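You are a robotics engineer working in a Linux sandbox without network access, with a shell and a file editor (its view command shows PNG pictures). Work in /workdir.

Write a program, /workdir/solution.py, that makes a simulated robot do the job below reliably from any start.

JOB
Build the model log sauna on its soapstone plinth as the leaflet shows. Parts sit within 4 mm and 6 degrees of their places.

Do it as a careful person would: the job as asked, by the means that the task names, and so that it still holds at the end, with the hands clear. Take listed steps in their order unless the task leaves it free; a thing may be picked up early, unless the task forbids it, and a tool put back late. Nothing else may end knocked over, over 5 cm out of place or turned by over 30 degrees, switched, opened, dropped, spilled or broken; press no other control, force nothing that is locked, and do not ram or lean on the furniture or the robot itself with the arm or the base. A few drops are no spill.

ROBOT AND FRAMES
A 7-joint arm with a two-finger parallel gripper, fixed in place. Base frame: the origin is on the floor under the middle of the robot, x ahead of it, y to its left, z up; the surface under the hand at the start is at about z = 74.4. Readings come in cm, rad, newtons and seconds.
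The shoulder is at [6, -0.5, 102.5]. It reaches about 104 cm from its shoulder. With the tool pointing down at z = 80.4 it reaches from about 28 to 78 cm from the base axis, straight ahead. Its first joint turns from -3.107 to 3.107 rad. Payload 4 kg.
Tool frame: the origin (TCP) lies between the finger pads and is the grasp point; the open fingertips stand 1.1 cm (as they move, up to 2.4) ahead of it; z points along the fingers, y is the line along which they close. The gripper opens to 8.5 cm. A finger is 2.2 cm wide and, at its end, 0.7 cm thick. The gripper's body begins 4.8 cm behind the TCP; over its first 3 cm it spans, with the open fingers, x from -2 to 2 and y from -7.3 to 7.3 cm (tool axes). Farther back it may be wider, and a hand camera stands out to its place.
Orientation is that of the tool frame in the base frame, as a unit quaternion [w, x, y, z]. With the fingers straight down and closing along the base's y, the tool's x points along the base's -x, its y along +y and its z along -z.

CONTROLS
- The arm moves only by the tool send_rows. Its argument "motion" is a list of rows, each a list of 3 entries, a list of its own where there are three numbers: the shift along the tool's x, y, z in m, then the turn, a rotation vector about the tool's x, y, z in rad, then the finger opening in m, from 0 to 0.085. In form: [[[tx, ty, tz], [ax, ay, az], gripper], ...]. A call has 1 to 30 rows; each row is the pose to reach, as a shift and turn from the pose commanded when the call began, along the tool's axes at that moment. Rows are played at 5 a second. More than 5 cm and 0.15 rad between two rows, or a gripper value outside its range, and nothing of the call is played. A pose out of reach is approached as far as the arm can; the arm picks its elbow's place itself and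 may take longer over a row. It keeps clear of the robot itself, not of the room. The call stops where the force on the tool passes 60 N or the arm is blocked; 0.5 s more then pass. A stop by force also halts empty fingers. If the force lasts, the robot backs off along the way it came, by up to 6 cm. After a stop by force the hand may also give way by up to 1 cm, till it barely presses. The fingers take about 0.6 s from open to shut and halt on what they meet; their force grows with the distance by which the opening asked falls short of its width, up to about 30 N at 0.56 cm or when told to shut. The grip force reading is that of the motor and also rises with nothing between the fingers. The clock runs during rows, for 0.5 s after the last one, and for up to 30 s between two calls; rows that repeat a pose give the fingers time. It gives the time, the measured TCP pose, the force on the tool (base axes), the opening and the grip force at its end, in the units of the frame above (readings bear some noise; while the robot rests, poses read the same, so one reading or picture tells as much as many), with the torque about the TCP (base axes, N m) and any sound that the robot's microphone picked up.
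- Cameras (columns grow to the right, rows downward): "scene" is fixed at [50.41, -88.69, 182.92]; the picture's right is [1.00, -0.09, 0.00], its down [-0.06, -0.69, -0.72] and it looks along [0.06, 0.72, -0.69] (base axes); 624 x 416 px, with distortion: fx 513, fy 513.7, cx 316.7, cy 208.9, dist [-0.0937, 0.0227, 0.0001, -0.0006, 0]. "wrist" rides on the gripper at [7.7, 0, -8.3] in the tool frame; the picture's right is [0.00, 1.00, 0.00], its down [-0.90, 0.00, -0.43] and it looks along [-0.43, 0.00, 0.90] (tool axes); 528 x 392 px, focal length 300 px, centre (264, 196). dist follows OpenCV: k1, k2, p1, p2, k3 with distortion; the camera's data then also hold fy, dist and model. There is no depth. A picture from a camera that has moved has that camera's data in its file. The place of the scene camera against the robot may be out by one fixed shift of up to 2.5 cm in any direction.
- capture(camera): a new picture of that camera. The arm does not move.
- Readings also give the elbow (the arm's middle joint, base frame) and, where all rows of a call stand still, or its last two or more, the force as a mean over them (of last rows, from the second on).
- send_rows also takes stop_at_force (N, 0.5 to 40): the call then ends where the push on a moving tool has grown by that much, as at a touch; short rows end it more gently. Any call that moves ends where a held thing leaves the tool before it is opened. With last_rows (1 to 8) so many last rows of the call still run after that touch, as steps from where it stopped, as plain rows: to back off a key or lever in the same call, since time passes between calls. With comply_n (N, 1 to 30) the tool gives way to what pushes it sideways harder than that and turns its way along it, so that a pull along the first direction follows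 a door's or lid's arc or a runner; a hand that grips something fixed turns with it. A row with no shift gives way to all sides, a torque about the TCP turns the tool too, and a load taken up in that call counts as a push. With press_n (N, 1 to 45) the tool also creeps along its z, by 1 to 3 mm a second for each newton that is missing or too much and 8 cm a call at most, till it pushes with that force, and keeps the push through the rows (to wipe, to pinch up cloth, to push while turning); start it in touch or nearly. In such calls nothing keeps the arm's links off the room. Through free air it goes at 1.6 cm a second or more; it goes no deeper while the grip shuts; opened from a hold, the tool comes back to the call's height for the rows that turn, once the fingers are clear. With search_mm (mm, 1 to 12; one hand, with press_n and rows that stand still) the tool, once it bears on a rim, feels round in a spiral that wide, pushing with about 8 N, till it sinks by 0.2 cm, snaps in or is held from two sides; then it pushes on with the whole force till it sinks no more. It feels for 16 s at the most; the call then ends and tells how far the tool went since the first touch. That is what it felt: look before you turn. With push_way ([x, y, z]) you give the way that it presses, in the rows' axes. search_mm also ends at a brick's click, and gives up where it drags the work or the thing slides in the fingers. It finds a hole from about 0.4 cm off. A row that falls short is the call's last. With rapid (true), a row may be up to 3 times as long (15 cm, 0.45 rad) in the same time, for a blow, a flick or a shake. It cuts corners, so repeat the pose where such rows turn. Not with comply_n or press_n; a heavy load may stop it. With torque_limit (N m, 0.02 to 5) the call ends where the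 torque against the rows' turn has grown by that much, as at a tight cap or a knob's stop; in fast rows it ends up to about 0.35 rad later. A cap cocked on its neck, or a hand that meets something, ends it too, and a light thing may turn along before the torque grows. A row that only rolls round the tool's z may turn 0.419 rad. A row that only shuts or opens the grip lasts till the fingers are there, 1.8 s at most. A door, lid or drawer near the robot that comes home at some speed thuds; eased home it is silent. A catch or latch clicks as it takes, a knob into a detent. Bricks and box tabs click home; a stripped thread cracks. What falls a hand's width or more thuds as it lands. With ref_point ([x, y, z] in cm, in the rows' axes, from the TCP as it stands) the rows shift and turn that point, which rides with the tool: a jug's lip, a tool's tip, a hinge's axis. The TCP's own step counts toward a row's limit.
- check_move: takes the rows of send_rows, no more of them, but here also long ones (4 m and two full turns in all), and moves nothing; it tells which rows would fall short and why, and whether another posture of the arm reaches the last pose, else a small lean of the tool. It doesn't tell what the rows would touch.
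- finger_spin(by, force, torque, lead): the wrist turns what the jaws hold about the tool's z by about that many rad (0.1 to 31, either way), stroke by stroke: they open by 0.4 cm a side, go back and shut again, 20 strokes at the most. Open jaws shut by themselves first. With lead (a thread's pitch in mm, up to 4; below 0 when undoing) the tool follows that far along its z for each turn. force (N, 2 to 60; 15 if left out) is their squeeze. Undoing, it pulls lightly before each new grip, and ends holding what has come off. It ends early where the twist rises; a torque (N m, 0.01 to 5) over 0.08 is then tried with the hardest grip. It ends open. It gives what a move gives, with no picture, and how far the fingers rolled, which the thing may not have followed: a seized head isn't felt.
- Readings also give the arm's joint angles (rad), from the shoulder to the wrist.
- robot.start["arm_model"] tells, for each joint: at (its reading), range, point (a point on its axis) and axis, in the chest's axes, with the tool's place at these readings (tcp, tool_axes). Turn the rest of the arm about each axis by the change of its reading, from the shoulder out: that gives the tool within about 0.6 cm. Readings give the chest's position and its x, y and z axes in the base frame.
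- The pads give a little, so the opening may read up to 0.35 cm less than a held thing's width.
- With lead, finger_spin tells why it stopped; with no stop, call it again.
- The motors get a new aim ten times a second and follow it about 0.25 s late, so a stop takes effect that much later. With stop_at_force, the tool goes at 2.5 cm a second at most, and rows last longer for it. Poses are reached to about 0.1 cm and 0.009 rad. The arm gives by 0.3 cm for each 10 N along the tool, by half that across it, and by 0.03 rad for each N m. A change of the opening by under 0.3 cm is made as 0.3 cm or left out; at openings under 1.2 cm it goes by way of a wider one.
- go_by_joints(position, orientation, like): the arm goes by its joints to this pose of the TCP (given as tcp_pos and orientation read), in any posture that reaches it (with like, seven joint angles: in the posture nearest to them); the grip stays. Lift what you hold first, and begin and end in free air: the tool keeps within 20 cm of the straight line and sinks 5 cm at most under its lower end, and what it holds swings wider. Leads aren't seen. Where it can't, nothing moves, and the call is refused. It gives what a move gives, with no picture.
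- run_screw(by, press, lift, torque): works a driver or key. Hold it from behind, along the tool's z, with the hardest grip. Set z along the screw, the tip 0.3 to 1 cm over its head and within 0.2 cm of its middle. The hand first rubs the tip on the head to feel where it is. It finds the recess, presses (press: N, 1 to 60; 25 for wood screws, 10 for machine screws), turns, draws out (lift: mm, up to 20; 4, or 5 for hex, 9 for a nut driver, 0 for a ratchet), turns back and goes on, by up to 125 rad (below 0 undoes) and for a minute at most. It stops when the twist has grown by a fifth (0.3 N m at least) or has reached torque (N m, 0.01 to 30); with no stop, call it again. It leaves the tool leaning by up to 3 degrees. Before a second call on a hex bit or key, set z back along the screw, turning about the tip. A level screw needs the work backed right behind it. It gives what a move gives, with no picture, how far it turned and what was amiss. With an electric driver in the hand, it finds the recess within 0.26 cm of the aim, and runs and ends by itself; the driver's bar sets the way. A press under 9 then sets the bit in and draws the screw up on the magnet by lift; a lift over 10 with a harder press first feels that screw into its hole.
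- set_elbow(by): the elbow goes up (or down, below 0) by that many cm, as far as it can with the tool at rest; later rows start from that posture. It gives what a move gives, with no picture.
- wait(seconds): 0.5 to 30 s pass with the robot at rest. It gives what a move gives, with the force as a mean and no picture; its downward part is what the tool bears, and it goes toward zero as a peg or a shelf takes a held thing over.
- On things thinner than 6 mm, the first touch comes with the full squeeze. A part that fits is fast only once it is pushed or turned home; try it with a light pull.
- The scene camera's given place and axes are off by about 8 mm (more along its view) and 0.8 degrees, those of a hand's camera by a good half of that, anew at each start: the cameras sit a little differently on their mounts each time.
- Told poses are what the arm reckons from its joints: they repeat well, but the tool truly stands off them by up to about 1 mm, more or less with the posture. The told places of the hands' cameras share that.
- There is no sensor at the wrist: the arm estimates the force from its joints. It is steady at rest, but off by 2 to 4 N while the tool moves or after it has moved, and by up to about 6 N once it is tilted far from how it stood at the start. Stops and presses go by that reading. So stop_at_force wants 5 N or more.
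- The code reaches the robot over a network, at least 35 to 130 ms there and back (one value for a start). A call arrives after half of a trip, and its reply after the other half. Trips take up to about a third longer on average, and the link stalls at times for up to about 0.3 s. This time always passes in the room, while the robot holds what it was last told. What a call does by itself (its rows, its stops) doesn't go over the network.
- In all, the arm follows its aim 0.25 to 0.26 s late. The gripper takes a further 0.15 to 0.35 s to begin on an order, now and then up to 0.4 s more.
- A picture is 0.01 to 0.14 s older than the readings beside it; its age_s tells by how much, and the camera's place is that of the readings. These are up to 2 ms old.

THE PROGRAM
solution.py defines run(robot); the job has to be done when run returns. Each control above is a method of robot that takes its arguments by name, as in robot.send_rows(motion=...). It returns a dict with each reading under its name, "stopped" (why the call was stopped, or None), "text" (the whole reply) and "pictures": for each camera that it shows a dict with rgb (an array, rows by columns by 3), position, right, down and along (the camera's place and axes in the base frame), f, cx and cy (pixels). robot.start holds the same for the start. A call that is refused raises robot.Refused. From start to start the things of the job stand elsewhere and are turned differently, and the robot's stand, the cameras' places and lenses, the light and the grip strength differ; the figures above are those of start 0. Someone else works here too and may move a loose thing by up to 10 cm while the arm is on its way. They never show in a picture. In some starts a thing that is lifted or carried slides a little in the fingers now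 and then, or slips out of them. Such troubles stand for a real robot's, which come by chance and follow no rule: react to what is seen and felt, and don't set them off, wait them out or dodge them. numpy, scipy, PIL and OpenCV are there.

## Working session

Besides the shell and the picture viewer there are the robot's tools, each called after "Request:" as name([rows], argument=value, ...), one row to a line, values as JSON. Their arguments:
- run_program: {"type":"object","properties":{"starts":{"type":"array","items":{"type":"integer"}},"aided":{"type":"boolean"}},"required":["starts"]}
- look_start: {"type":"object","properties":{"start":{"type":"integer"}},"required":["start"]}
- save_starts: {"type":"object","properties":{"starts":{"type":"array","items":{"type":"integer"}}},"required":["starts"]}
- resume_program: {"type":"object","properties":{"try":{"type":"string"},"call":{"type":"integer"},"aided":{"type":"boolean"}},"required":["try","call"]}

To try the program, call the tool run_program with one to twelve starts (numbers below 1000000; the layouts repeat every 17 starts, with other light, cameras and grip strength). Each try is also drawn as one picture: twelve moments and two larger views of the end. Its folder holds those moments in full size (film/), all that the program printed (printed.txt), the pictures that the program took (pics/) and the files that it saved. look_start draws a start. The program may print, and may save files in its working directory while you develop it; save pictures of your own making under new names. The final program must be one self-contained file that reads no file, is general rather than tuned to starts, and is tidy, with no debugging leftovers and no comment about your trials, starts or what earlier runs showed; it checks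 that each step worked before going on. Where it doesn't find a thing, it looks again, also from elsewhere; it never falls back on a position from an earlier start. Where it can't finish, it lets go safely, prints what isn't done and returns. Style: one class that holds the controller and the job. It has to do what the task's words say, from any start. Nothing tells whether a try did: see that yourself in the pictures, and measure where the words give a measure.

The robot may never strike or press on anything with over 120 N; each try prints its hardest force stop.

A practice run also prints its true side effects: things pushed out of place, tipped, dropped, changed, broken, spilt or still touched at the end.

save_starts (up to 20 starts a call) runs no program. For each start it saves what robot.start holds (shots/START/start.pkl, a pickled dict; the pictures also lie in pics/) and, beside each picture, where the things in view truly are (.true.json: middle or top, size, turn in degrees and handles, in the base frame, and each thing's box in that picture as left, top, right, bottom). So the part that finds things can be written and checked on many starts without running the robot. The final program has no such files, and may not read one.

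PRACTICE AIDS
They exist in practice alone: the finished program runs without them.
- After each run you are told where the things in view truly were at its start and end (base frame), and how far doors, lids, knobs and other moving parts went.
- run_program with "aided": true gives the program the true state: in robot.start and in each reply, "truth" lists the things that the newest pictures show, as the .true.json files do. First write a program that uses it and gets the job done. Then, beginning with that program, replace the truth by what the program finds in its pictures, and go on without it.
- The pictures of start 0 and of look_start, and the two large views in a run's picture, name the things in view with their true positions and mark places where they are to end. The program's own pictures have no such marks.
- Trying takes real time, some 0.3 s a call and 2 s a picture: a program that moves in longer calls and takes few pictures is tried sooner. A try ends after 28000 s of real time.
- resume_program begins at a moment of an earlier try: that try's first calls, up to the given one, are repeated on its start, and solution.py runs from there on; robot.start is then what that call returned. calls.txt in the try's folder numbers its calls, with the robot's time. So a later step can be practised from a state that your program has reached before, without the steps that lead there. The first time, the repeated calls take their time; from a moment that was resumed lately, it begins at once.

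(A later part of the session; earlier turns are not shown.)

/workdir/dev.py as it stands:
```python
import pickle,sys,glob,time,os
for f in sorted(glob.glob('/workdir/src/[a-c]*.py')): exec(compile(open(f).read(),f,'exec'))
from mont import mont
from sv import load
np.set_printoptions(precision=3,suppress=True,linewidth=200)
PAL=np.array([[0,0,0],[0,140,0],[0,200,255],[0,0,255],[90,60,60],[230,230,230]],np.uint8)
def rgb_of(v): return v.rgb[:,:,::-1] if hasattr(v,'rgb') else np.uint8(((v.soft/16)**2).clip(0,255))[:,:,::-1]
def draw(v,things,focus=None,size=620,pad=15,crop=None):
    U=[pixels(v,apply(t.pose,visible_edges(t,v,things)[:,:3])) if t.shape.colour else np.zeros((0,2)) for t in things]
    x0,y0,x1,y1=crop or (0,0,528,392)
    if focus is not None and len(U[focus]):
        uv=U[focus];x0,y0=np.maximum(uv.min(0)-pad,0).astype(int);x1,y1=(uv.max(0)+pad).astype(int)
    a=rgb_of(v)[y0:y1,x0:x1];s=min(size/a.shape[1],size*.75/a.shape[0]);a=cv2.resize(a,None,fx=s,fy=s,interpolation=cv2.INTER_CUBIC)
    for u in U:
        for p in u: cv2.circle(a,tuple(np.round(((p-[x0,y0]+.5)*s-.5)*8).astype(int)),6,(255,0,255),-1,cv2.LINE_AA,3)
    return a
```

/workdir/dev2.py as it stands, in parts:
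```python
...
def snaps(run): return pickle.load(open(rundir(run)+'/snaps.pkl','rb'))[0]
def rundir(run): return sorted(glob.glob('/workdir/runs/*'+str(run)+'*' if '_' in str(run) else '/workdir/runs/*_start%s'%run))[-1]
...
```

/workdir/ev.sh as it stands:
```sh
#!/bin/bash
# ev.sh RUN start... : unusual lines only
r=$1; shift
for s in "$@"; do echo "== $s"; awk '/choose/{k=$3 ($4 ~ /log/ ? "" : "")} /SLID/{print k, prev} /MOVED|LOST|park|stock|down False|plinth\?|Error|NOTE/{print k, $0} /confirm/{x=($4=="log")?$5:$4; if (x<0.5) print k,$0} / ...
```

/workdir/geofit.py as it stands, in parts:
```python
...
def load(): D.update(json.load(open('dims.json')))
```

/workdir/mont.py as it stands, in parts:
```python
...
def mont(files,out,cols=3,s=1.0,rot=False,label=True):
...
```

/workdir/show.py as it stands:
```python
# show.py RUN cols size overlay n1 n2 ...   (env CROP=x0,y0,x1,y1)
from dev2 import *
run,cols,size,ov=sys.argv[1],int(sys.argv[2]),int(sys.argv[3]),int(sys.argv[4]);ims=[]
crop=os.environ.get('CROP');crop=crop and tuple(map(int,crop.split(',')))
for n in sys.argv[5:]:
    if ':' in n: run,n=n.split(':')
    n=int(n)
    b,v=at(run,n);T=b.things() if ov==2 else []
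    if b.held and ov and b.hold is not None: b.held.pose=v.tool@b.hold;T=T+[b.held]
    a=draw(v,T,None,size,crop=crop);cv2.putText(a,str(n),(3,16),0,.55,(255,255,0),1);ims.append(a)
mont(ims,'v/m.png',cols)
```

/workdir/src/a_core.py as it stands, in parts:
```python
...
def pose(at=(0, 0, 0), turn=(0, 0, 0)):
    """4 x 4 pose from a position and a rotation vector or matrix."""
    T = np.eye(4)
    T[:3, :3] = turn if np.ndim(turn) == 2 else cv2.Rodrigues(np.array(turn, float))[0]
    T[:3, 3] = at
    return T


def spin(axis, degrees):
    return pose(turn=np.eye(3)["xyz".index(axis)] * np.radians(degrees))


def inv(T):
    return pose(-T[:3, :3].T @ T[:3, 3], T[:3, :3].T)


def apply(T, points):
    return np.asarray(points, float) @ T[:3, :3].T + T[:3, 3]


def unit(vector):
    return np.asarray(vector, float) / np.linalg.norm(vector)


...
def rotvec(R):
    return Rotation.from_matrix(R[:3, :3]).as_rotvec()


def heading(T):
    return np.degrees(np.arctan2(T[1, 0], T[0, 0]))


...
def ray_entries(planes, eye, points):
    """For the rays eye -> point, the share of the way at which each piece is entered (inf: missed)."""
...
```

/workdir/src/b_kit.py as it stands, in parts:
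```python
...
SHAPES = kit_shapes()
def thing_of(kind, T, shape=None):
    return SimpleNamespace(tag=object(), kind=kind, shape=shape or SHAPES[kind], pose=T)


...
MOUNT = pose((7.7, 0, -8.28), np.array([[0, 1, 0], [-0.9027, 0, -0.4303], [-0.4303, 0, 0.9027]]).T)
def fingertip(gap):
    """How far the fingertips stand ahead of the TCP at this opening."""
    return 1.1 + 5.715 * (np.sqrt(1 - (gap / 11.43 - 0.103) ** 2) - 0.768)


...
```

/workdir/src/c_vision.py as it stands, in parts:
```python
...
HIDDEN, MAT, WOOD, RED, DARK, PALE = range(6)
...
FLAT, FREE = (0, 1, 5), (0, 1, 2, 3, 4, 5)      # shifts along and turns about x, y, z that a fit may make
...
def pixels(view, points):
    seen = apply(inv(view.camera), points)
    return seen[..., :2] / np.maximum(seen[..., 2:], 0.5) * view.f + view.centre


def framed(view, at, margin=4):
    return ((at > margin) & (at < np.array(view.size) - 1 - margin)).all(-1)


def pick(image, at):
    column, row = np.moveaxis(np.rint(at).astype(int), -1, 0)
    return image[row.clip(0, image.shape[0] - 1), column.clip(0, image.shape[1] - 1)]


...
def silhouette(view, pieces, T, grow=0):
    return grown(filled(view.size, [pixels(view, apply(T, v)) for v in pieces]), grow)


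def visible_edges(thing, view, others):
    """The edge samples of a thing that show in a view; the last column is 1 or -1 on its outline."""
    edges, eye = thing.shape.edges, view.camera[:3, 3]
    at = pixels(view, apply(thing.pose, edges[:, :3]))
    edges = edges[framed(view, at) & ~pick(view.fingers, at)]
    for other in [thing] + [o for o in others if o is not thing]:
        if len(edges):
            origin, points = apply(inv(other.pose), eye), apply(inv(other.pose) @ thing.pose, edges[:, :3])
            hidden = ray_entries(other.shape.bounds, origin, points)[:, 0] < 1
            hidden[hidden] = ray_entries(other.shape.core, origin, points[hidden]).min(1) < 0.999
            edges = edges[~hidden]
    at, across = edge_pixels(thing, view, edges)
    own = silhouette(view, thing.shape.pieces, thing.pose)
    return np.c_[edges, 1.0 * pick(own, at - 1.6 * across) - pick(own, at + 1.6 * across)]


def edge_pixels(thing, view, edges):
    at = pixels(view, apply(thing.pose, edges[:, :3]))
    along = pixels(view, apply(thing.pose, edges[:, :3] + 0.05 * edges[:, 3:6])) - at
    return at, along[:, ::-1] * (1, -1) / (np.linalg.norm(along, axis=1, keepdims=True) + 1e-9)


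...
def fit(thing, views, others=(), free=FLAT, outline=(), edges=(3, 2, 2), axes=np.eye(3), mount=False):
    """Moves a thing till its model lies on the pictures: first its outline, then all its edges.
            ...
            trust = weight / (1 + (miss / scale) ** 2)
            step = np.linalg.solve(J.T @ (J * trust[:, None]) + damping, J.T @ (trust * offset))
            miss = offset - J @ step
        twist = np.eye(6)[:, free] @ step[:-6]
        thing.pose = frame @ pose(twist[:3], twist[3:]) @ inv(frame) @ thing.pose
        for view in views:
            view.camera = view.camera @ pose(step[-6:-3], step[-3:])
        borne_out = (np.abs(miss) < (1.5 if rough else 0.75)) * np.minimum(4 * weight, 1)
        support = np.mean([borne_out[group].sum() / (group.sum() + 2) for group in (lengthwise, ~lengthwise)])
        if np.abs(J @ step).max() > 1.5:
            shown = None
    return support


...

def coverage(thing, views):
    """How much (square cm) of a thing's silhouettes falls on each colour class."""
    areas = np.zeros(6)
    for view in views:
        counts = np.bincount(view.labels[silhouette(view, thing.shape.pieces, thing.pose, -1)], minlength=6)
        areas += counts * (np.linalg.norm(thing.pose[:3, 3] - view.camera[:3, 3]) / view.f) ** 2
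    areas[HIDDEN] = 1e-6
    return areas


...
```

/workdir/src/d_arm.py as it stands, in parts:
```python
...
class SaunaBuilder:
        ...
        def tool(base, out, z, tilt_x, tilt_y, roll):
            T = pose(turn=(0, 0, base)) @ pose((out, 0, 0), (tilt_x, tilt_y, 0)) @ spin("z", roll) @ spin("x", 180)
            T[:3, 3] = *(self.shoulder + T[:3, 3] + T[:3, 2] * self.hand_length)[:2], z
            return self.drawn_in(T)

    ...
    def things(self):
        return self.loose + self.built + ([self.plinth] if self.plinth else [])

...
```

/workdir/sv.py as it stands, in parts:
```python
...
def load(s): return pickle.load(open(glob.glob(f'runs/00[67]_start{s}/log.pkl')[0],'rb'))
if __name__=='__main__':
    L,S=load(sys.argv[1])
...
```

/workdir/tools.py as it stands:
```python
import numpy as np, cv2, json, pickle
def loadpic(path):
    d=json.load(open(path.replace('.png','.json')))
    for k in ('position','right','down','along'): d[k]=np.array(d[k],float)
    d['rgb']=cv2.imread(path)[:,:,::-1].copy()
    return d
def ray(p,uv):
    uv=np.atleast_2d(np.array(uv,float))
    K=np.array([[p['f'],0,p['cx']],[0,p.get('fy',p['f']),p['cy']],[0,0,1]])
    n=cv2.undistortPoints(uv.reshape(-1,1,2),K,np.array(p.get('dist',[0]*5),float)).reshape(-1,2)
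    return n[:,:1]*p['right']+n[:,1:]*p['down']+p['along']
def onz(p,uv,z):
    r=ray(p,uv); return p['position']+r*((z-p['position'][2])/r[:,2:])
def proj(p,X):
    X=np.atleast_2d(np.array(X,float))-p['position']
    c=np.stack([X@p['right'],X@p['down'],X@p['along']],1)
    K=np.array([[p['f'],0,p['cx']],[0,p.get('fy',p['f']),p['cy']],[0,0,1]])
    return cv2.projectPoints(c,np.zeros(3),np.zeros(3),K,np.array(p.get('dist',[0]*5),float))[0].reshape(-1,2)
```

```bash
cd /workdir && grep -v settle runs/011_start104/trace.txt | cut -c1-120 | sed -n '/^ 14[0-9] choose/,/^ 163/p'; python3 - <<'E'
import pickle
s,t=pickle.load(open('/workdir/runs/011_start104/snaps.pkl','rb'))
print(t[153][:2]); print([ (x.get('name') or x.get('thing')) for x in t[153]])
E
CROP=144,0,384,392 python3 show.py 104 4 820 2 150 153 156 171
```

```text
 144 choose long log [32.32 62.43 73.17] cost 0.24 1.44 2.7 [1.2  0.   2.92] [ 0.  0. -1.]
 146   confirm long log 0.78 0.03 0.0 [ 0.  0. 40.  0.  0.  0.]
 148   at [-0.01 -0.01  0.01] 0.2 [ 1.32  1.2   0.42  0.77 -0.41  1.24 -1.79]
 149   gap 1.8 26.8 [-2.5, -2.4, 0.9]
 150   cover [ 0.   0.  36.5  0.   0.3  0.1]
 150   gripped 0.34 0.37 [ 0. -0.  0.] [-0.   -0.13  0.  ]
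 153   hold 0.36/0.37 px 2.1 [ 0.04  0.   -0.25] [-0.   2.2  0. ] 1.8
 153 SLID
 155   down True [0.05 0.04 0.21] 0.50 [-3.6, -1.7, 2.9]
 156   hold 0.39/0.37 px 3.3 [ 0.03  0.   -0.13] [ 0.    2.46 -0.  ] 1.8
 156 SLID
 156   seat 0.90 [-0.16 -0.08  0.4 ]
 158   hold 0.39/0.37 px 0.3 [-0.01  0.    0.05] [-0.   -0.33 -0.  ] 1.8
 162   play 0.33 0.3 time: 311.5 | tcp_pos: [52.46, 32.04, 78.79] | orientation: [-0.018, 0.888, -0.459, -0.033] | wrist
 162   down False [-0.01 -0.02  0.33] 0.34 [-0.9, -0.8, 0.7]
 163   hold 0.50/0.37 px 2.8 [-0.04  0.   -0.17] [ 0.    0.76 -0.  ] 1.8
[{'name': 'soapstone plinth', 'centre': [49.2, 28.4, 74.6], 'size': [21.6, 16.5, 2.7], 'yaw': -55.0, 'tilt': 0, 'foot_top_z': [73.3, 76.0]}, {'name': 'short log', 'centre': [53.3, 23.1, 76.0], 'size': [14.0, 1.8, 2.5], 'yaw': 35.0, 'tilt': 0, 'foot_top_z': [74.7, 77.3]}]
['soapstone plinth', 'short log', 'short log', 'short log', 'short log', 'short log', 'short log', 'long log', 'long log', 'long log', 'long log', 'stub log', 'stub log', 'stub log', 'stub log', 'log gable']
```

View /workdir/v/m.png

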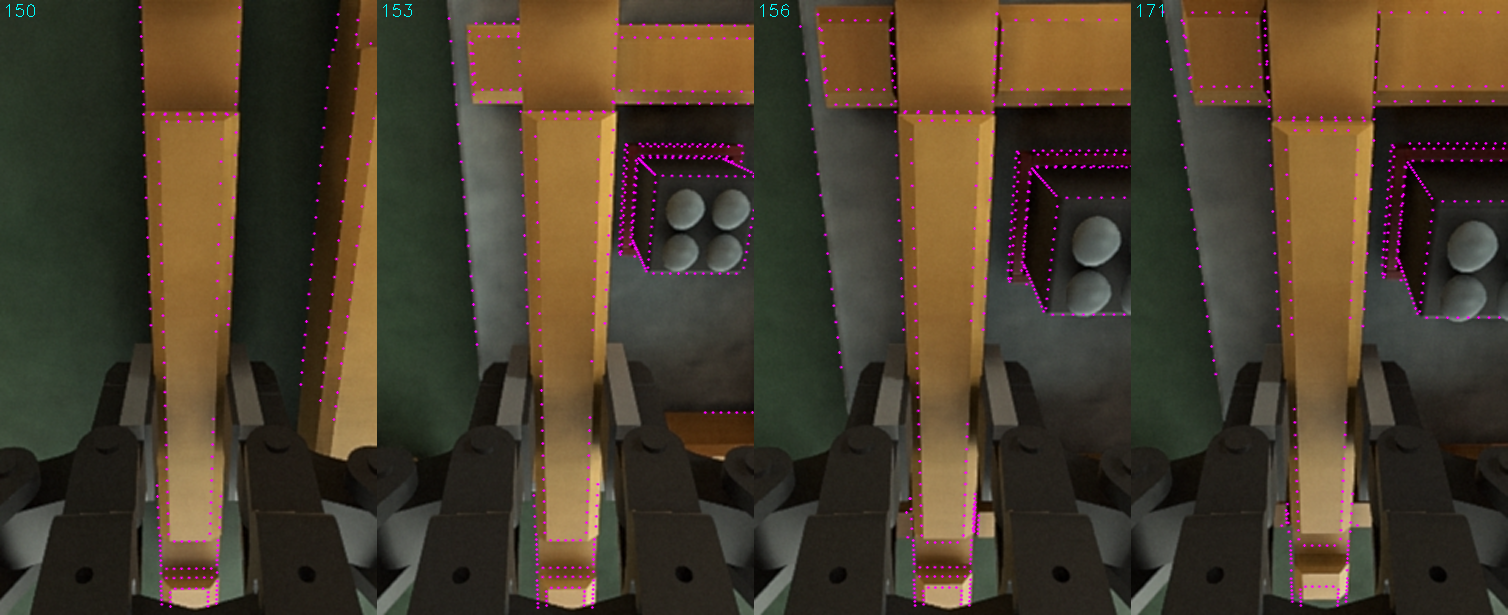

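```bash
cd /workdir && cat > t12.py <<'E'
from dev2 import *
import re
def holds(run):
    "list of (kind, grip call, [later picture calls with held])"
    S=snaps(run);out=[]
    grips=[int(l.split()[0]) for l in open(rundir(run)+'/trace.txt') if ' gripped ' in l]
    ns=list(S)
    for g in grips:
        later=list(itertools.takewhile(lambda n:S[n]['held'],ns[ns.index(g)+1:]))
        if later: out.append((S[later[0]]['held'][0],g,later))
    return out
def true_in_tool(run,n,kind,hold):
    T=pickle_truth(run).get(n,[]);tool=snaps(run)[n]['told']@inv(MOUNT)
    c=apply(tool@hold,SHAPES[kind].middle)
    c=[(np.linalg.norm(np.array(t['centre'])-c),t) for t in T if kind.split()[0] in t['name'] and 'centre' in t]
    if not c or min(c,key=lambda x:x[0])[0]>2.5: return None
    t=min(c,key=lambda x:x[0])[1];return apply(inv(tool),t['centre']),t.get('tilt',0)
@functools.cache
def pickle_truth(run): return pickle.load(open(rundir(run)+'/snaps.pkl','rb'))[1]
if __name__=='__main__':
  np.set_printoptions(precision=2)
  for s in sys.argv[2:]:
    run=sys.argv[1]+'_start'+s;k=0;L=[]
    for kind,g,later in holds(run):
        H=snaps(run)[later[0]]['hold'];a=true_in_tool(run,g,kind,H);b=true_in_tool(run,later[0],kind,H)
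        if a and b:
            k+=1
            if np.abs(b[0]-a[0]).max()>0.15 or b[1]>1: L.append('  %s %d %s tilt %s | mid %s down %s'%(kind,later[0],b[0]-a[0],b[1],a[0][[0,2]].round(1),(-H[:3,2])[[0,2]].round(1)))
    print(s,k,'holds');print('\n'.join(L))
E
python3 t12.py 011 104 106 107 108 110 111 113 114 115 116
```

```text
104 5 holds

106 15 holds

107 17 holds
  short log 190 [0.02 0.05 0.25] tilt 0 | mid [-0.1  1.7] down [-0.  1.]
  gable 379 [ 0.01 -0.07  0.61] tilt 0 | mid [0.  2.3] down [0. 1.]
108 17 holds
  gable 478 [-0.   -0.05  0.34] tilt 0 | mid [0.1 2.2] down [0. 1.]
110 14 holds
  stub log 310 [ 0.21 -0.03 -0.02] tilt 0 | mid [-1.5  1.6] down [-0.  1.]
111 16 holds

113 4 holds

114 8 holds

115 16 holds
  short log 139 [0.09 0.   0.19] tilt 3 | mid [2.  1.3] down [0.2 1. ]
  short log 309 [-0.08  0.1   0.56] tilt 5 | mid [-1.1  1.9] down [0.1 1. ]
116 9 holds
  short log 224 [0.02 0.02 0.33] tilt 0 | mid [0.  1.6] down [0. 1.]
  short log 284 [0.05 0.04 1.42] tilt 1 | mid [-0.   1.5] down [-0.  1.]
```

```bash
cd /workdir
CROP=174,60,354,300 python3 show.py 116 4 640 2 011_start116:123 011_start114:200 011_start108:220 011_start113:198 011_start110:221 011_start107:196 011_start106:448 011_start106:98
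```

```text
(no output)
```

View /workdir/v/m.png

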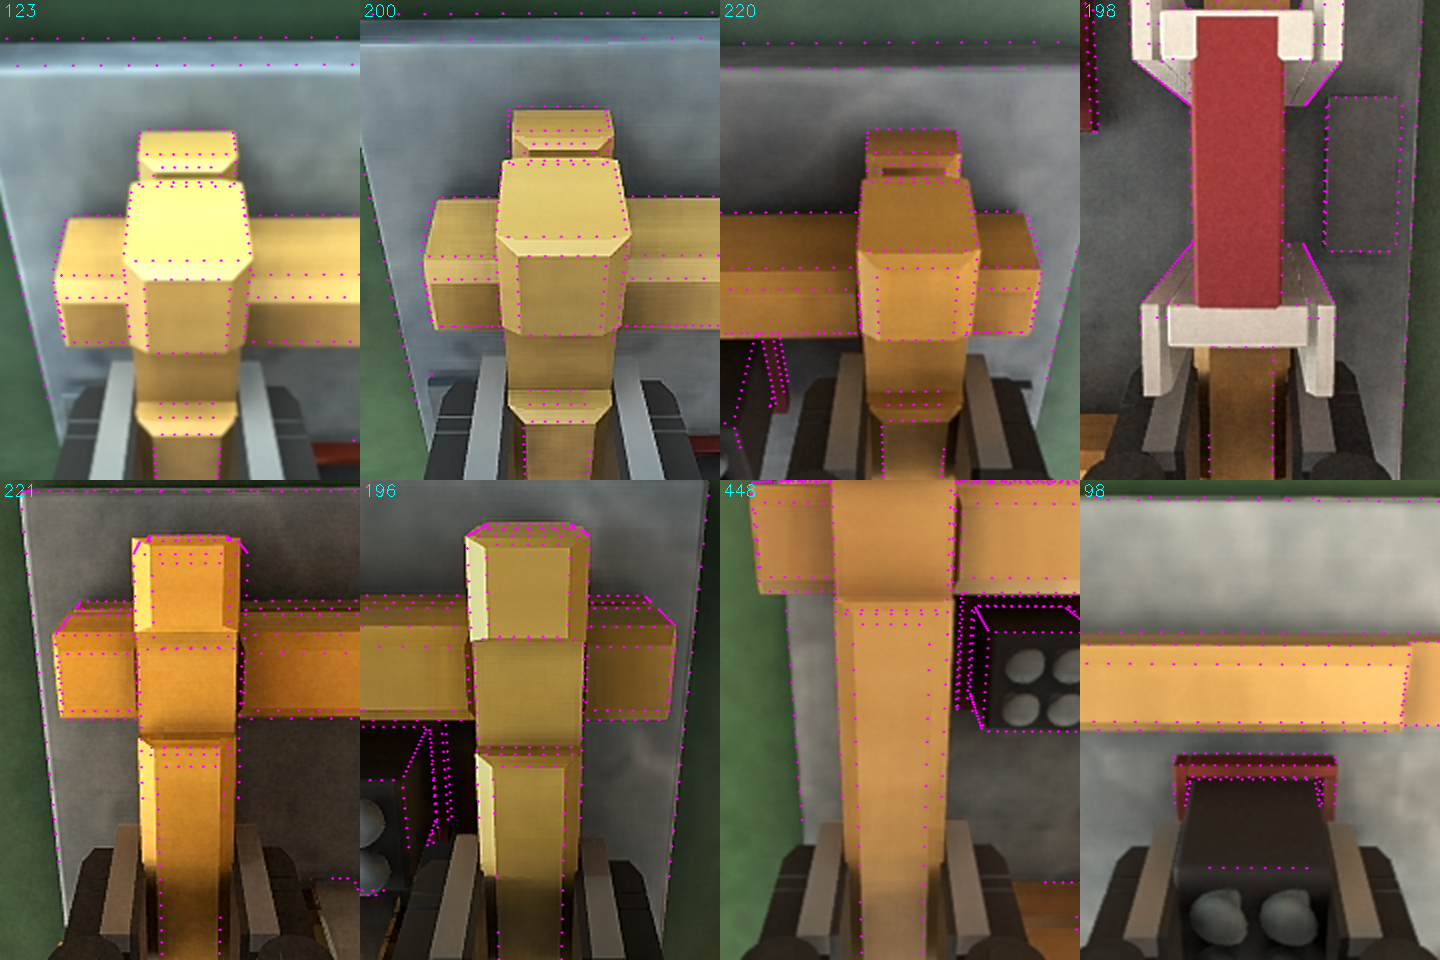

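```bash
cd /workdir && python3 - <<'E'
p='src/c_vision.py';s=open(p).read()
s=s.replace('''def visible_edges(thing, view, others):
    """The edge samples of a thing that show in a view; the last column is 1 or -1 on its outline."""
    edges, eye = thing.shape.edges, view.camera[:3, 3]
    at = pixels(view, apply(thing.pose, edges[:, :3]))
    edges = edges[framed(view, at) & ~pick(view.fingers, at)]
    for other in [thing] + [o for o in others if o is not thing]:
        if len(edges):
            origin, points = apply(inv(other.pose), eye), apply(inv(other.pose) @ thing.pose, edges[:, :3])
            hidden = ray_entries(other.shape.bounds, origin, points)[:, 0] < 1
            hidden[hidden] = ray_entries(other.shape.core, origin, points[hidden]).min(1) < 0.999
            edges = edges[~hidden]
''','''def in_sight(view, points, things):
    """Which points show in a view, hidden neither by the fingers nor by these things."""
    at = pixels(view, points)
    shows = framed(view, at) & ~pick(view.fingers, at)
    for thing in things:
        back = inv(thing.pose)
        eye, local = apply(back, view.camera[:3, 3]), apply(back, points)
        behind = shows & (ray_entries(thing.shape.bounds, eye, local)[:, 0] < 1)
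        shows[behind] = ray_entries(thing.shape.core, eye, local[behind]).min(1) >= 0.999
    return shows


def visible_edges(thing, view, others):
    """The edge samples of a thing that show in a view; the last column is 1 or -1 on its outline."""
    edges = thing.shape.edges
    edges = edges[in_sight(view, apply(thing.pose, edges[:, :3]), [thing] + [t for t in others if t is not thing])]
''')
s=s.replace('''def coverage(thing, views):''','''def edge_field(view):
    """The edges of a picture as vectors at twice their normals' angle; faint and strong ones count nearly alike."""
    dx, dy = (cv2.Sobel(view.soft, -1, *order, scale=0.125) for order in ((1, 0), (0, 1)))
    field = np.dstack([(dx * dx - dy * dy).sum(2), 2 * (dx * dy).sum(2)])
    return field / (cv2.dilate(np.linalg.norm(field, axis=2), np.ones((5, 5)))[..., None] + 20)


def landmarks(thing, view, others):
    """Points on a thing (in its own frame) at which a view shows an edge, and the edge field there."""
    field = edge_field(view)
    row, column = np.nonzero(silhouette(view, thing.shape.pieces, thing.pose, 1) & (np.linalg.norm(field, axis=2) > 0.4))
    crosswise = field[row, column, 0] < 0.25
    chosen = np.hstack([np.flatnonzero(group)[::1 + group.sum() // most] for group, most in ((crosswise, 400), (~crosswise, 80))])
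    row, column = row[chosen], column[chosen]
    camera = inv(thing.pose) @ view.camera
    eye, rays = camera[:3, 3], np.c_[(np.c_[column, row] - view.centre) / view.f, np.ones(len(row))] @ camera[:3, :3].T
    depth = ray_entries(thing.shape.planes - np.float32([0, 0, 0, 0.05]), eye, eye + rays).min(1).clip(0, 100)
    points = eye + rays * depth[:, None]
    keep = (depth < 100) & in_sight(view, apply(thing.pose, points), others)
    return points[keep], field[row, column][keep]


def likeness(points, marks, view, field, poses):
    """For each pose of a thing, how well a view's edge field repeats its landmarks (1: fully)."""
    seen = np.float32(inv(view.camera) @ poses)[:, :3] @ np.float32(np.c_[points, np.ones(len(points))].T)
    at = np.float32(seen[:, :2] / np.maximum(seen[:, 2:], 0.5) * view.f + view.centre[:, None])
    found = cv2.remap(field, at[:, 0], at[:, 1], cv2.INTER_CUBIC)
    return found.reshape(len(poses), -1) @ marks.ravel() / (marks ** 2).sum()


def coverage(thing, views):''')
open(p,'w').write(s)
E
cat > t13.py <<'E'
from t12 import *
def sweep(pivot,xs,zs,angles):
    g=np.array(list(itertools.product(xs,zs,np.radians(angles))));T=np.tile(np.eye(4),(len(g),1,1))
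    T[:,0,3],T[:,2,3]=g[:,0],g[:,1];T[:,0,0]=T[:,2,2]=np.cos(g[:,2]);T[:,0,2]=np.sin(g[:,2]);T[:,2,0]=-T[:,0,2]
    return g,pivot@T@inv(pivot)
def track(b,part,view,hold,marks,width):
    P=view.tool@hold;pts,m=marks
    k=in_sight(view,apply(P,pts),b.things());pts,m=pts[k],m[k]
    f=edge_field(view);y=view.tool[:3,1];z=unit(y*y[2]-(0,0,1))
    pivot=pose(apply(view.tool,(0,0,fingertip(width)-0.8)),np.c_[np.cross(y,z),y,z])
    g,T=sweep(pivot,[0],np.arange(-10,36)*0.06,np.arange(-40,41)*0.5)
    sc=likeness(pts,m,view,f,T@P);null=sc[np.abs(g).sum(1).argmin()]
    i=(sc-0.05*np.abs(g[:,1])-0.5*np.abs(g[:,2])).argmax();far=(np.abs(g[:,1]-g[i,1])>0.25)|(np.abs(g[:,2]-g[i,2])>0.06);second=sc[far].max()
    g,T=sweep(pivot,np.arange(-4,5)*0.03,g[i,1]+np.arange(-5,6)*0.02,np.degrees(g[i,2])+np.arange(-5,6)*0.2)
    sc=likeness(pts,m,view,f,T@P);i=(sc-0.5*np.abs(g[:,0])-0.05*np.abs(g[:,1])-0.5*np.abs(g[:,2])).argmax()
    return inv(view.tool)@T[i]@P,sc[i],null,second,len(pts)
if __name__=='__main__':
  np.set_printoptions(precision=2);R=[]
  for s in sys.argv[2:]:
    run=sys.argv[1]+'_start'+s
    for kind,g,later in holds(run):
        st=snaps(run)[later[0]];H=st['hold'];b,v=at(run,g,later[0]);part=thing_of(kind,v.tool@H);marks=landmarks(part,v,b.things())
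        a=true_in_tool(run,g,kind,H)
        for n in later[:6]:
            b,v=at(run,n)
            if b.gap<st['width']-0.5: continue
            H2,sc,null,sec,k=track(b,part,v,H,marks,st['width']);c=true_in_tool(run,n,kind,H)
            d=apply(H2,part.shape.middle)-apply(H,part.shape.middle);ang=np.degrees(rotvec(H2@inv(H))[1]);tilt=np.degrees(np.arccos(min(1,abs((v.tool@H2)[2,2]))))
            R.append((s,n,kind,sc,null,sec,k,d,ang,tilt,(c[0]-a[0],c[1]) if a and c else None))
  pickle.dump(R,open('trk_%s.pkl'%sys.argv[2],'wb'))
E
cat > t14.py <<'E'
import pickle,glob,numpy as np
np.set_printoptions(precision=2,suppress=True)
R=sum([pickle.load(open(f,'rb')) for f in glob.glob('trk_*.pkl')],[])
for k in sorted({r[2] for r in R}):
    x=np.array([r[3:7] for r in R if r[2]==k]);print(k,len(x),'score',np.percentile(x[:,0],[0,10,50]),'margin',np.percentile(x[:,0]-x[:,2],[0,10,50]),'n',np.percentile(x[:,3],[0,50]))
for s,n,kind,sc,null,sec,k,d,ang,tilt,t in R:
    bad=(np.abs(t[0]-d)[[0,2]].max()>0.17 or abs(tilt-t[1])>1.3) if t else (np.abs(d).max()>0.08 or abs(ang)>1)
    if bad or sc<0.45: print(s,n,kind,'%.2f %.2f %.2f'%(sc,null,sec),k,d[[0,2]],'%.1f tilt %.1f'%(ang,tilt),t and (t[0][[0,2]],t[1]))
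E
(python3 t13.py 011 104 106 107 108 110 & python3 t13.py 011 111 112 113 114 115 116; wait); python3 t14.py
```

```text
chimney 20 score [0.73 0.75 0.79] margin [0.1  0.11 0.21] n [253.  326.5]
door 22 score [0.45 0.48 0.66] margin [0.12 0.14 0.19] n [161.  234.5]
gable 20 score [0.64 0.69 0.74] margin [0.03 0.06 0.13] n [251.  304.5]
long log 72 score [0.5  0.57 0.79] margin [0.02 0.05 0.21] n [301.  371.5]
roof 10 score [0.53 0.55 0.62] margin [0.07 0.08 0.26] n [284. 308.]
short log 126 score [0.35 0.54 0.68] margin [0.01 0.11 0.23] n [344. 400.]
stove 28 score [0.37 0.39 0.6 ] margin [0.05 0.1  0.17] n [267. 345.]
stub log 105 score [0.44 0.57 0.71] margin [0.02 0.15 0.23] n [233. 329.]
104 51 stove 0.42 0.41 0.25 320 [-0.   -0.02] -0.2 tilt 0.0 None
104 56 stove 0.38 0.37 0.33 291 [-0.   -0.02] -0.4 tilt 0.0 None
107 71 door 0.45 0.45 0.31 204 [-0.  0.] 0.0 tilt 0.0 None
108 390 long log 0.53 0.32 0.51 368 [-0.02  0.14] -2.8 tilt 0.7 (array([-0.01, -0.05]), 0)
108 395 long log 0.51 0.22 0.47 368 [-0.02 -0.22] -4.5 tilt 0.4 (array([0.02, 0.02]), 1)
108 398 long log 0.54 0.24 0.50 368 [-0.03 -0.2 ] -5.5 tilt 1.0 (array([-0.03, -0.02]), 1)
108 462 gable 0.74 0.38 0.53 287 [0.   0.36] 0.0 tilt 0.0 None
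108 465 gable 0.72 0.36 0.58 287 [0.01 0.36] 0.0 tilt 0.6 None
108 530 chimney 0.80 0.68 0.57 361 [-0.03 -0.04] -1.0 tilt 1.0 None
110 114 door 0.45 0.45 0.32 224 [0. 0.] 0.0 tilt 0.0 None
110 228 short log 0.41 0.12 0.33 348 [ 0.   -0.07] -15.2 tilt 5.8 (array([ 0.2, -0.2]), 5)
110 231 short log 0.42 0.10 0.31 348 [ 0.17 -0.26] -16.3 tilt 4.5 (array([ 0.21, -0.29]), 5)
110 310 stub log 0.71 0.71 0.45 348 [-0.  0.] -0.0 tilt 0.0 (array([ 0.21, -0.02]), 0)
110 327 stub log 0.74 0.74 0.60 313 [-0.  0.] 0.0 tilt 0.9 (array([0.18, 0.02]), 1)
110 357 stub log 0.44 0.41 0.34 317 [-0.    0.02] 0.9 tilt 0.6 (array([ 0.04, -0.04]), 0)
110 399 short log 0.41 0.15 0.37 344 [0.   0.17] -5.8 tilt 5.6 (array([ 0.07, -0.32]), 9)
110 401 short log 0.42 0.13 0.37 344 [-0.03  0.2 ] -6.0 tilt 5.8 (array([ 0.06, -0.3 ]), 9)
110 407 short log 0.36 0.09 0.34 344 [-0.03  0.18] -8.2 tilt 0.9 (array([ 0.16, -0.38]), 4)
110 409 short log 0.36 0.08 0.35 344 [-0.04  0.2 ] -8.0 tilt 0.3 (array([ 0.08, -0.35]), 4)
110 414 short log 0.35 0.04 0.33 344 [-0.02  0.07] -11.8 tilt 3.9 (array([ 0.15, -0.45]), 6)
110 521 short log 0.55 0.22 0.45 405 [-0.02 -0.21] -7.3 tilt 7.2 (array([ 0.02, -0.2 ]), 9)
110 523 short log 0.53 0.23 0.44 405 [-0.02 -0.21] -7.3 tilt 7.1 (array([-0.02, -0.2 ]), 9)
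110 532 short log 0.48 0.19 0.39 405 [-0.   -0.25] -11.0 tilt 4.6 (array([-0.  , -0.21]), 6)
111 129 stove 0.39 0.39 0.29 382 [0. 0.] 0.0 tilt 0.0 None
111 135 stove 0.37 0.36 0.29 357 [-0.   -0.02] -0.2 tilt 0.0 None
113 128 stove 0.39 0.39 0.25 309 [-0.  0.] -0.2 tilt 0.0 None
113 132 stove 0.41 0.41 0.29 277 [-0.  0.] -0.2 tilt 0.0 None
115 247 stub log 0.85 0.80 0.70 233 [0.   0.06] -1.6 tilt 1.4 (array([0.09, 0.02]), 0)
116 51 stove 0.64 0.32 0.45 320 [-0.    0.14] -0.9 tilt 0.9 None
116 55 stove 0.60 0.26 0.49 284 [-0.    0.14] -0.6 tilt 0.3 None
```

```bash
cd /workdir && python3 - <<'E'
p='src/c_vision.py';s=open(p).read()
s=s.replace('''        support = np.mean([borne_out[group].sum() / (group.sum() + 2) for group in (lengthwise, ~lengthwise)])
''','''        say = 1 / np.where(lengthwise, lengthwise.sum(), (~lengthwise).sum()).clip(15)
        support = borne_out @ say / (say.sum() + 0.05)
''')
open(p,'w').write(s)
E
cat > t15.py <<'E'
from t12 import *
np.set_printoptions(precision=2);R={}
for s in sys.argv[2:]:
    run=sys.argv[1]+'_start'+s;S=snaps(run);ns=list(S)
    kind=None
    for l in open(rundir(run)+'/trace.txt'):
        if ' choose ' in l: kind=l.split('choose ')[1].split(' [')[0]
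        if ' gripped ' in l or ' MOVED ' in l:
            g=int(l.split()[0]);b,v=at(run,g)
            part=min([t for t in b.loose if t.kind==kind],key=lambda t:np.linalg.norm(t.pose[:2,3]-v.tool[:2,3]))
            y=v.tool[:3,1];sg=np.sign(y@part.pose[:3,1]) if kind not in('stove','chimney') else 0
            al=unit(np.cross(y,(0,0,1)));F=pose(apply(v.tool,(0,0,1.5)),np.c_[al,np.cross((0,0,1),al),(0,0,1)])
            L=inv(F)@part.pose;yaw=(heading(L)+45)%90-45;L=spin('z',-yaw)@L;L[1,3]=0;part.pose=F@L
            sup=fit(part,[v],b.things(),FLAT,edges=(6,3,2));D=inv(F)@part.pose@inv(L);cov=coverage(part,[v])
            R.setdefault(kind,[]).append((sup,D[0,3],D[1,3],heading(D),cov[MAT]/cov.sum()))
            if sup<0.5 or abs(D[0,3])>0.08 or kind=='roof': print(s,g,kind,np.array(R[kind][-1]),'skew %.0f'%yaw)
for k,x in R.items(): x=np.array(x);print(k,len(x),'median',np.median(x,0),'mad',np.median(np.abs(x-np.median(x,0)),0))
E
python3 t15.py 011 104 106 107 108 109 110 111 112 113 114 115 116
```

```text
104 66 door [ 0.45 -0.02 -0.07 -2.3   0.  ] skew 0
106 91 stove [0.69 0.09 0.04 0.08 0.  ] skew -0
106 527 roof [0.7  0.24 0.04 0.12 0.  ] skew 0
107 238 stub log [ 0.39  0.08 -0.14 -2.45  0.02] skew -0
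107 340 long log [ 0.6   0.26 -0.02 -0.11  0.  ] skew 0
107 408 roof [ 0.81  0.08 -0.02 -0.01  0.  ] skew -0
108 211 stub log [0.51 0.08 0.02 0.11 0.  ] skew 0
108 309 stub log [ 0.44  0.07  0.03 -0.    0.  ] skew 0
108 378 long log [0.39 0.   0.01 0.04 0.  ] skew -0
108 426 long log [ 0.29 -0.    0.01  0.16  0.04] skew 0
108 492 roof [ 0.71  0.06  0.03 -0.05  0.  ] skew 0
111 366 long log [ 0.52  0.18 -0.02 -0.35  0.  ] skew -0
111 405 long log [ 0.5   0.17 -0.01 -0.12  0.01] skew -0
111 496 roof [ 0.8   0.09 -0.   -0.16  0.  ] skew -0
112 48 stove [ 0.63  0.22  0.04 -0.19  0.  ] skew -12
112 160 door [0.27 0.01 0.04 2.33 0.1 ] skew 12
114 193 stub log [0.66 0.12 0.04 0.48 0.  ] skew 0
114 268 long log [ 0.7   0.15  0.05 -0.08  0.  ] skew 0
115 47 stove [0.47 0.02 0.02 0.02 0.  ] skew 0
115 83 stove [ 0.41  0.08 -0.03 -0.05  0.01] skew 0
115 188 long log [ 0.66 -0.19 -0.01  0.09  0.  ] skew -0
115 305 short log [0.25 0.02 0.01 0.54 0.  ] skew -0
115 410 roof [ 0.67  0.01 -0.01  0.13  0.  ] skew 0
116 65 door [ 0.41 -0.02  0.2   4.33  0.  ] skew -0
116 185 stub log [ 0.49  0.03 -0.01  0.17  0.  ] skew 0
116 204 long log [ 0.49 -0.01 -0.04 -0.17  0.  ] skew 0
116 298 stub log [ 0.36 -0.04 -0.01  0.02  0.  ] skew 0
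116 337 stub log [ 0.08 -0.02  0.12 -1.39  0.37] skew 0
116 378 stub log [ 0.09  0.02  0.12 -1.79  0.37] skew -0
116 419 stub log [ 0.07  0.02  0.15 -1.58  0.37] skew 0
stove 21 median [ 0.63  0.01  0.02 -0.06  0.  ] mad [0.04 0.01 0.02 0.29 0.  ]
door 11 median [ 0.65  0.01  0.02 -0.38  0.  ] mad [0.11 0.01 0.07 1.13 0.  ]
short log 53 median [ 0.76  0.    0.   -0.    0.  ] mad [0.05 0.01 0.03 0.07 0.  ]
stub log 42 median [ 0.68  0.03  0.01 -0.05  0.  ] mad [0.11 0.03 0.02 0.25 0.  ]
long log 32 median [ 0.7   0.    0.   -0.03  0.  ] mad [0.11 0.02 0.02 0.1  0.  ]
gable 10 median [0.86 0.01 0.   0.   0.  ] mad [0.09 0.02 0.01 0.07 0.  ]
roof 5 median [ 0.71  0.08 -0.   -0.01  0.  ] mad [0.04 0.03 0.02 0.13 0.  ]
chimney 6 median [ 0.86  0.02 -0.01  0.01  0.  ] mad [0.02 0.01 0.02 0.13 0.  ]
```

```bash
cd /workdir && cat > t16.py <<'E'
from t12 import *
ims=[]
for s,g,kind in [(106,527,'roof'),(107,340,'long log'),(111,405,'long log'),(115,188,'long log'),(115,305,'short log'),(108,426,'long log'),(116,337,'stub log'),(112,160,'door')]:
    run='011_start%d'%s;b,v=at(run,g)
    part=min([t for t in b.loose if t.kind==kind],key=lambda t:np.linalg.norm(t.pose[:2,3]-v.tool[:2,3]))
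    y=v.tool[:3,1];al=unit(np.cross(y,(0,0,1)));F=pose(apply(v.tool,(0,0,1.5)),np.c_[al,np.cross((0,0,1),al),(0,0,1)])
    L=inv(F)@part.pose;yaw=(heading(L)+45)%90-45;L=spin('z',-yaw)@L;L[1,3]=0;part.pose=F@L
    t=true_in_tool(run,g,kind,inv(v.tool)@part.pose)
    m0=apply(inv(F)@part.pose,part.shape.middle)
    fit(part,[v],b.things(),FLAT,edges=(6,3,2))
    print(s,g,kind,'r %.0f'%np.hypot(*(part.pose[:2,3]-b.shoulder[:2])),'prior',m0,'fit',apply(inv(F)@part.pose,part.shape.middle),'true',t and (apply(inv(F)@v.tool,t[0]),t[1]))
    ims.append(draw(v,[part],None,660,crop=(174,0,354,330)))
mont(ims,'v/m.png',8)
E
python3 t16.py
```

```text
106 527 roof r 82 prior [-0.228  0.    -2.606] fit [ 0.016  0.044 -2.606] true None
107 340 long log r 84 prior [ 0.057  0.    -0.583] fit [ 0.314 -0.02  -0.583] true (array([ 0.329,  0.068, -0.599]), 0)
111 405 long log r 77 prior [ 0.1    0.    -0.243] fit [ 0.273 -0.015 -0.243] true (array([ 0.462,  0.003, -0.219]), 0)
115 188 long log r 60 prior [-2.393  0.    -0.168] fit [-2.585 -0.012 -0.168] true (array([-2.599, -0.012, -0.109]), 0)
115 305 short log r 80 prior [ 1.226  0.    -0.443] fit [ 1.242  0.025 -0.443] true (array([ 1.133, -0.148, -0.283]), 13)
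108 426 long log r 87 prior [-2.453  0.    -0.833] fit [-2.457  0.001 -0.833] true (array([-2.433,  0.192, -0.7  ]), 13)
116 337 stub log r 75 prior [-1.465  1.25  -0.699] fit [-1.455  1.407 -0.699] true (array([-1.514,  0.172, -0.651]), 90)
112 160 door r 81 prior [ 0.013  0.    -1.992] fit [ 0.021  0.046 -1.992] true None
```

View /workdir/v/m.png

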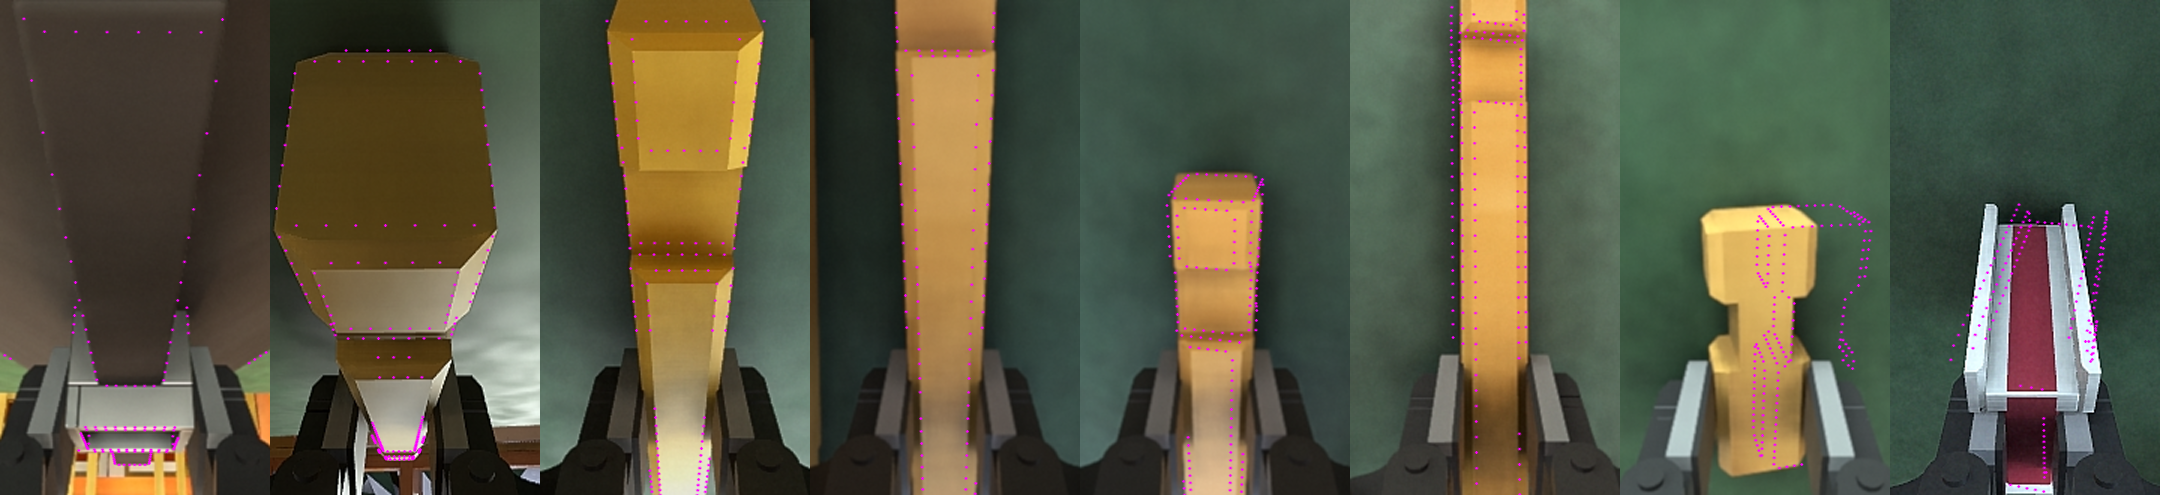

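```bash
cd /workdir && cat > t15.py <<'E'
from t12 import *
np.set_printoptions(precision=2);R={}
for s in sys.argv[2:]:
    run=sys.argv[1]+'_start'+s;S=snaps(run);ns=list(S)
    kind=None
    for l in open(rundir(run)+'/trace.txt'):
        if ' choose ' in l: kind=l.split('choose ')[1].split(' [')[0]
        if ' gripped ' in l or ' MOVED ' in l:
            g=int(l.split()[0]);b,v=at(run,g)
            part=min([t for t in b.loose if t.kind==kind],key=lambda t:np.linalg.norm(t.pose[:2,3]-v.tool[:2,3]))
            y=v.tool[:3,1]
            if abs(y[2])>0.1: continue
            al=unit(np.cross(y,(0,0,1)));F=pose(apply(v.tool,(0,0,1.5)),np.c_[al,np.cross((0,0,1),al),(0,0,1)])
            L=inv(F)@part.pose;yaw=(heading(L)+45)%90-45;L=spin('z',-yaw)@L;L[1,3]-=apply(L,part.shape.middle)[1];part.pose=F@L
            t=true_in_tool(run,g,kind,inv(v.tool)@part.pose);tx=(apply(inv(F)@v.tool,t[0])-apply(L,part.shape.middle))[0] if t else np.nan
            e=visible_edges(part,v,b.things());_,ac=edge_pixels(part,v,e);k=np.abs(ac[:,1])>0.5
            m=np.c_[ac[:,0]**2-ac[:,1]**2,2*ac[:,0]*ac[:,1]]
            g2=np.array(list(itertools.product(np.arange(-.7,.71,.02),[0],np.arange(-.06,.061,.03))))
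            sc=likeness(e[k,:3],m[k],v,edge_field(v),np.array([F@pose(d)@L for d in g2]));i=(sc-0.2*np.abs(g2[:,0])-1.0*np.abs(g2[:,2])).argmax()
            sec=sc[np.abs(g2[:,0]-g2[i,0])>0.12].max()
            part.pose=F@pose(g2[i])@L
            sup=fit(part,[v],b.things(),FLAT,edges=(3,2));D=inv(F)@part.pose@inv(L);cov=coverage(part,[v])
            R.setdefault(kind,[]).append((sc[i],sec,g2[i,0],g2[i,2],sup,D[0,3],tx,g2[i,0]-tx))
            if sup<0.45 or sc[i]<0.25 or abs(g2[i,0]-np.nan_to_num(tx))>0.11 or kind=='roof': print(s,g,kind,np.array(R[kind][-1]),'skew %.0f'%yaw)
for k,x in R.items(): x=np.array(x);print(k,len(x),'median',np.nanmedian(x,0),'mad',np.nanmedian(np.abs(x-np.nanmedian(x,0)),0))
E
python3 t15.py 011 104 106 107 108 109 110 111 112 113 114 115 116 2>&1 | grep -v -i warn | grep -v "^  "
```

```text
106 346 stub log [ 0.49  0.39  0.04  0.    0.76  0.03 -0.09  0.13] skew -0
106 441 long log [ 0.64  0.36  0.    0.    0.82 -0.01 -0.12  0.12] skew 0
106 527 roof [0.64 0.61 0.04 0.06 0.77 0.03  nan  nan] skew 0
107 408 roof [0.47 0.46 0.04 0.   0.8  0.08  nan  nan] skew -0
108 211 stub log [ 0.47  0.38  0.08  0.    0.51  0.08 -0.09  0.17] skew 0
108 492 roof [0.62 0.48 0.06 0.   0.71 0.06  nan  nan] skew 0
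110 124 short log [ 0.47  0.26  0.06  0.03  0.77  0.04 -0.06  0.12] skew 0
111 496 roof [0.55 0.57 0.08 0.   0.84 0.09  nan  nan] skew -0
112 48 stove [0.58 0.42 0.14 0.06 0.63 0.13  nan  nan] skew -12
114 157 stub log [ 0.49  0.38  0.04  0.    0.65  0.04 -0.11  0.15] skew 0
114 193 stub log [ 0.52  0.27  0.1   0.03  0.74  0.09 -0.1   0.2 ] skew 0
114 222 stub log [ 0.42  0.41  0.1   0.    0.64  0.07 -0.05  0.15] skew 0
114 305 long log [ 0.35  0.37  0.06  0.    0.64  0.06 -0.07  0.13] skew 0
115 410 roof [0.63 0.46 0.   0.   0.65 0.01  nan  nan] skew 0
116 65 door [ 0.6   0.52  0.    0.    0.42 -0.01   nan   nan] skew -0
116 144 stub log [ 0.5   0.45  0.04  0.    0.6   0.04 -0.09  0.13] skew -0
116 298 stub log [ 0.5   0.45  0.2   0.03  0.58  0.19 -0.13  0.33] skew 0
stove 21 median [0.45 0.28 0.   0.   0.63 0.02  nan  nan] mad [0.05 0.05 0.02 0.   0.06 0.02  nan  nan]
door 10 median [0.68 0.38 0.   0.   0.7  0.    nan  nan] mad [0.06 0.12 0.02 0.03 0.09 0.02  nan  nan]
short log 52 median [ 0.56  0.26  0.    0.03  0.79 -0.   -0.03  0.03] mad [0.05 0.03 0.02 0.03 0.03 0.02 0.03 0.03]
stub log 38 median [ 0.5   0.37  0.01  0.    0.73  0.01 -0.04  0.05] mad [0.03 0.04 0.03 0.   0.08 0.03 0.03 0.04]
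long log 30 median [ 0.56  0.34  0.    0.    0.74  0.01 -0.01  0.03] mad [0.07 0.06 0.02 0.   0.08 0.02 0.04 0.03]
gable 10 median [ 0.72  0.36  0.    0.01  0.92  0.   -0.03  0.02] mad [0.08 0.08 0.02 0.01 0.05 0.02 0.03 0.01]
roof 5 median [0.62 0.48 0.04 0.   0.77 0.06  nan  nan] mad [0.02 0.02 0.02 0.   0.05 0.03  nan  nan]
chimney 6 median [0.75 0.44 0.03 0.   0.86 0.04  nan  nan] mad [0.03 0.04 0.01 0.   0.04 0.    nan  nan]
```

```bash
cd /workdir && cat > t17.py <<'E'
from t12 import *
np.set_printoptions(precision=2)
for s,ns in [(114,(200,206,None)),(116,(123,129,None)),(108,(220,226,None))]:
    run='011_start%d'%s
    L=[int(l.split()[0]) for l in open(rundir(run)+'/trace.txt') if ' seat ' in l]
    for n in L[L.index(ns[0]):][:3]:
        b,v=at(run,n);P=inv(b.plinth.pose);me=apply(P@v.tool@b.hold,b.held.shape.middle)
        T=[(t['name'],apply(P,t['centre'])) for t in pickle_truth(run)[n]]
        st=min([c for k,c in T if k=='stub log'],key=lambda c:np.linalg.norm(c-me));sh=min([c for k,c in T if k=='short log'],key=lambda c:np.linalg.norm(c-me))
        cross=min([t for t in b.built if t.kind=='short log'],key=lambda t:np.linalg.norm(t.pose[:3,3]-(v.tool@b.hold)[:3,3]))
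        b.held.pose=v.tool@b.hold
        sup=fit(cross,[v],b.things()+[b.held],FLAT,edges=(3,2,2))
        print(s,n,'mine',me,'true',st,'cross true',sh,'fit',apply(P@cross.pose,cross.shape.middle),'plinth',T[0][1],'toolx',(P@v.tool)[0,0].round(1))
E
python3 t17.py
```

```text
114 200 mine [-5.95 -4.54  4.58] true [-6.11 -4.49  4.73] cross true [-6.87  0.06  2.83] fit [-6.73  0.05  2.7 ] plinth [ 0.07 -0.19  1.43] toolx -1.0
114 206 mine [-6.09 -4.56  4.57] true [-6.25 -4.47  4.73] cross true [-6.87  0.06  2.83] fit [-6.75  0.01  2.7 ] plinth [ 0.07 -0.19  1.43] toolx -1.0
114 211 mine [-5.78 -4.55  3.96] true [-5.97 -4.5   4.13] cross true [-6.81 -0.01  2.83] fit [-6.73 -0.01  2.7 ] plinth [ 0.07 -0.19  1.43] toolx -1.0
116 123 mine [-6.   -4.51  4.57] true [-6.12 -4.54  4.65] cross true [-6.71  0.03  2.75] fit [-6.66  0.01  2.7 ] plinth [ 0.03 -0.26  1.35] toolx -1.0
116 129 mine [-6.06 -4.52  4.58] true [-6.19 -4.47  4.65] cross true [-6.71  0.03  2.75] fit [-6.64 -0.01  2.7 ] plinth [ 0.03 -0.26  1.35] toolx -1.0
116 134 mine [-5.77 -4.45  3.95] true [-5.91 -4.46  4.05] cross true [-6.71  0.03  2.75] fit [-6.65 -0.01  2.7 ] plinth [ 0.03 -0.26  1.35] toolx -1.0
108 220 mine [ 6.01 -4.48  4.61] true [ 6.16 -4.49  4.68] cross true [6.74 0.05 2.78] fit [ 6.7 -0.   2.7] plinth [ 0.03 -0.22  1.38] toolx 1.0
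108 226 mine [ 5.98 -4.49  4.54] true [ 6.1  -4.57  4.58] cross true [6.88 0.05 2.78] fit [6.75 0.06 2.7 ] plinth [ 0.03 -0.22  1.38] toolx 1.0
108 234 mine [ 5.79 -4.5   3.97] true [ 5.88 -4.5   4.08] cross true [ 6.81 -0.02  2.78] fit [6.76 0.03 2.7 ] plinth [ 0.03 -0.22  1.38] toolx 1.0
```

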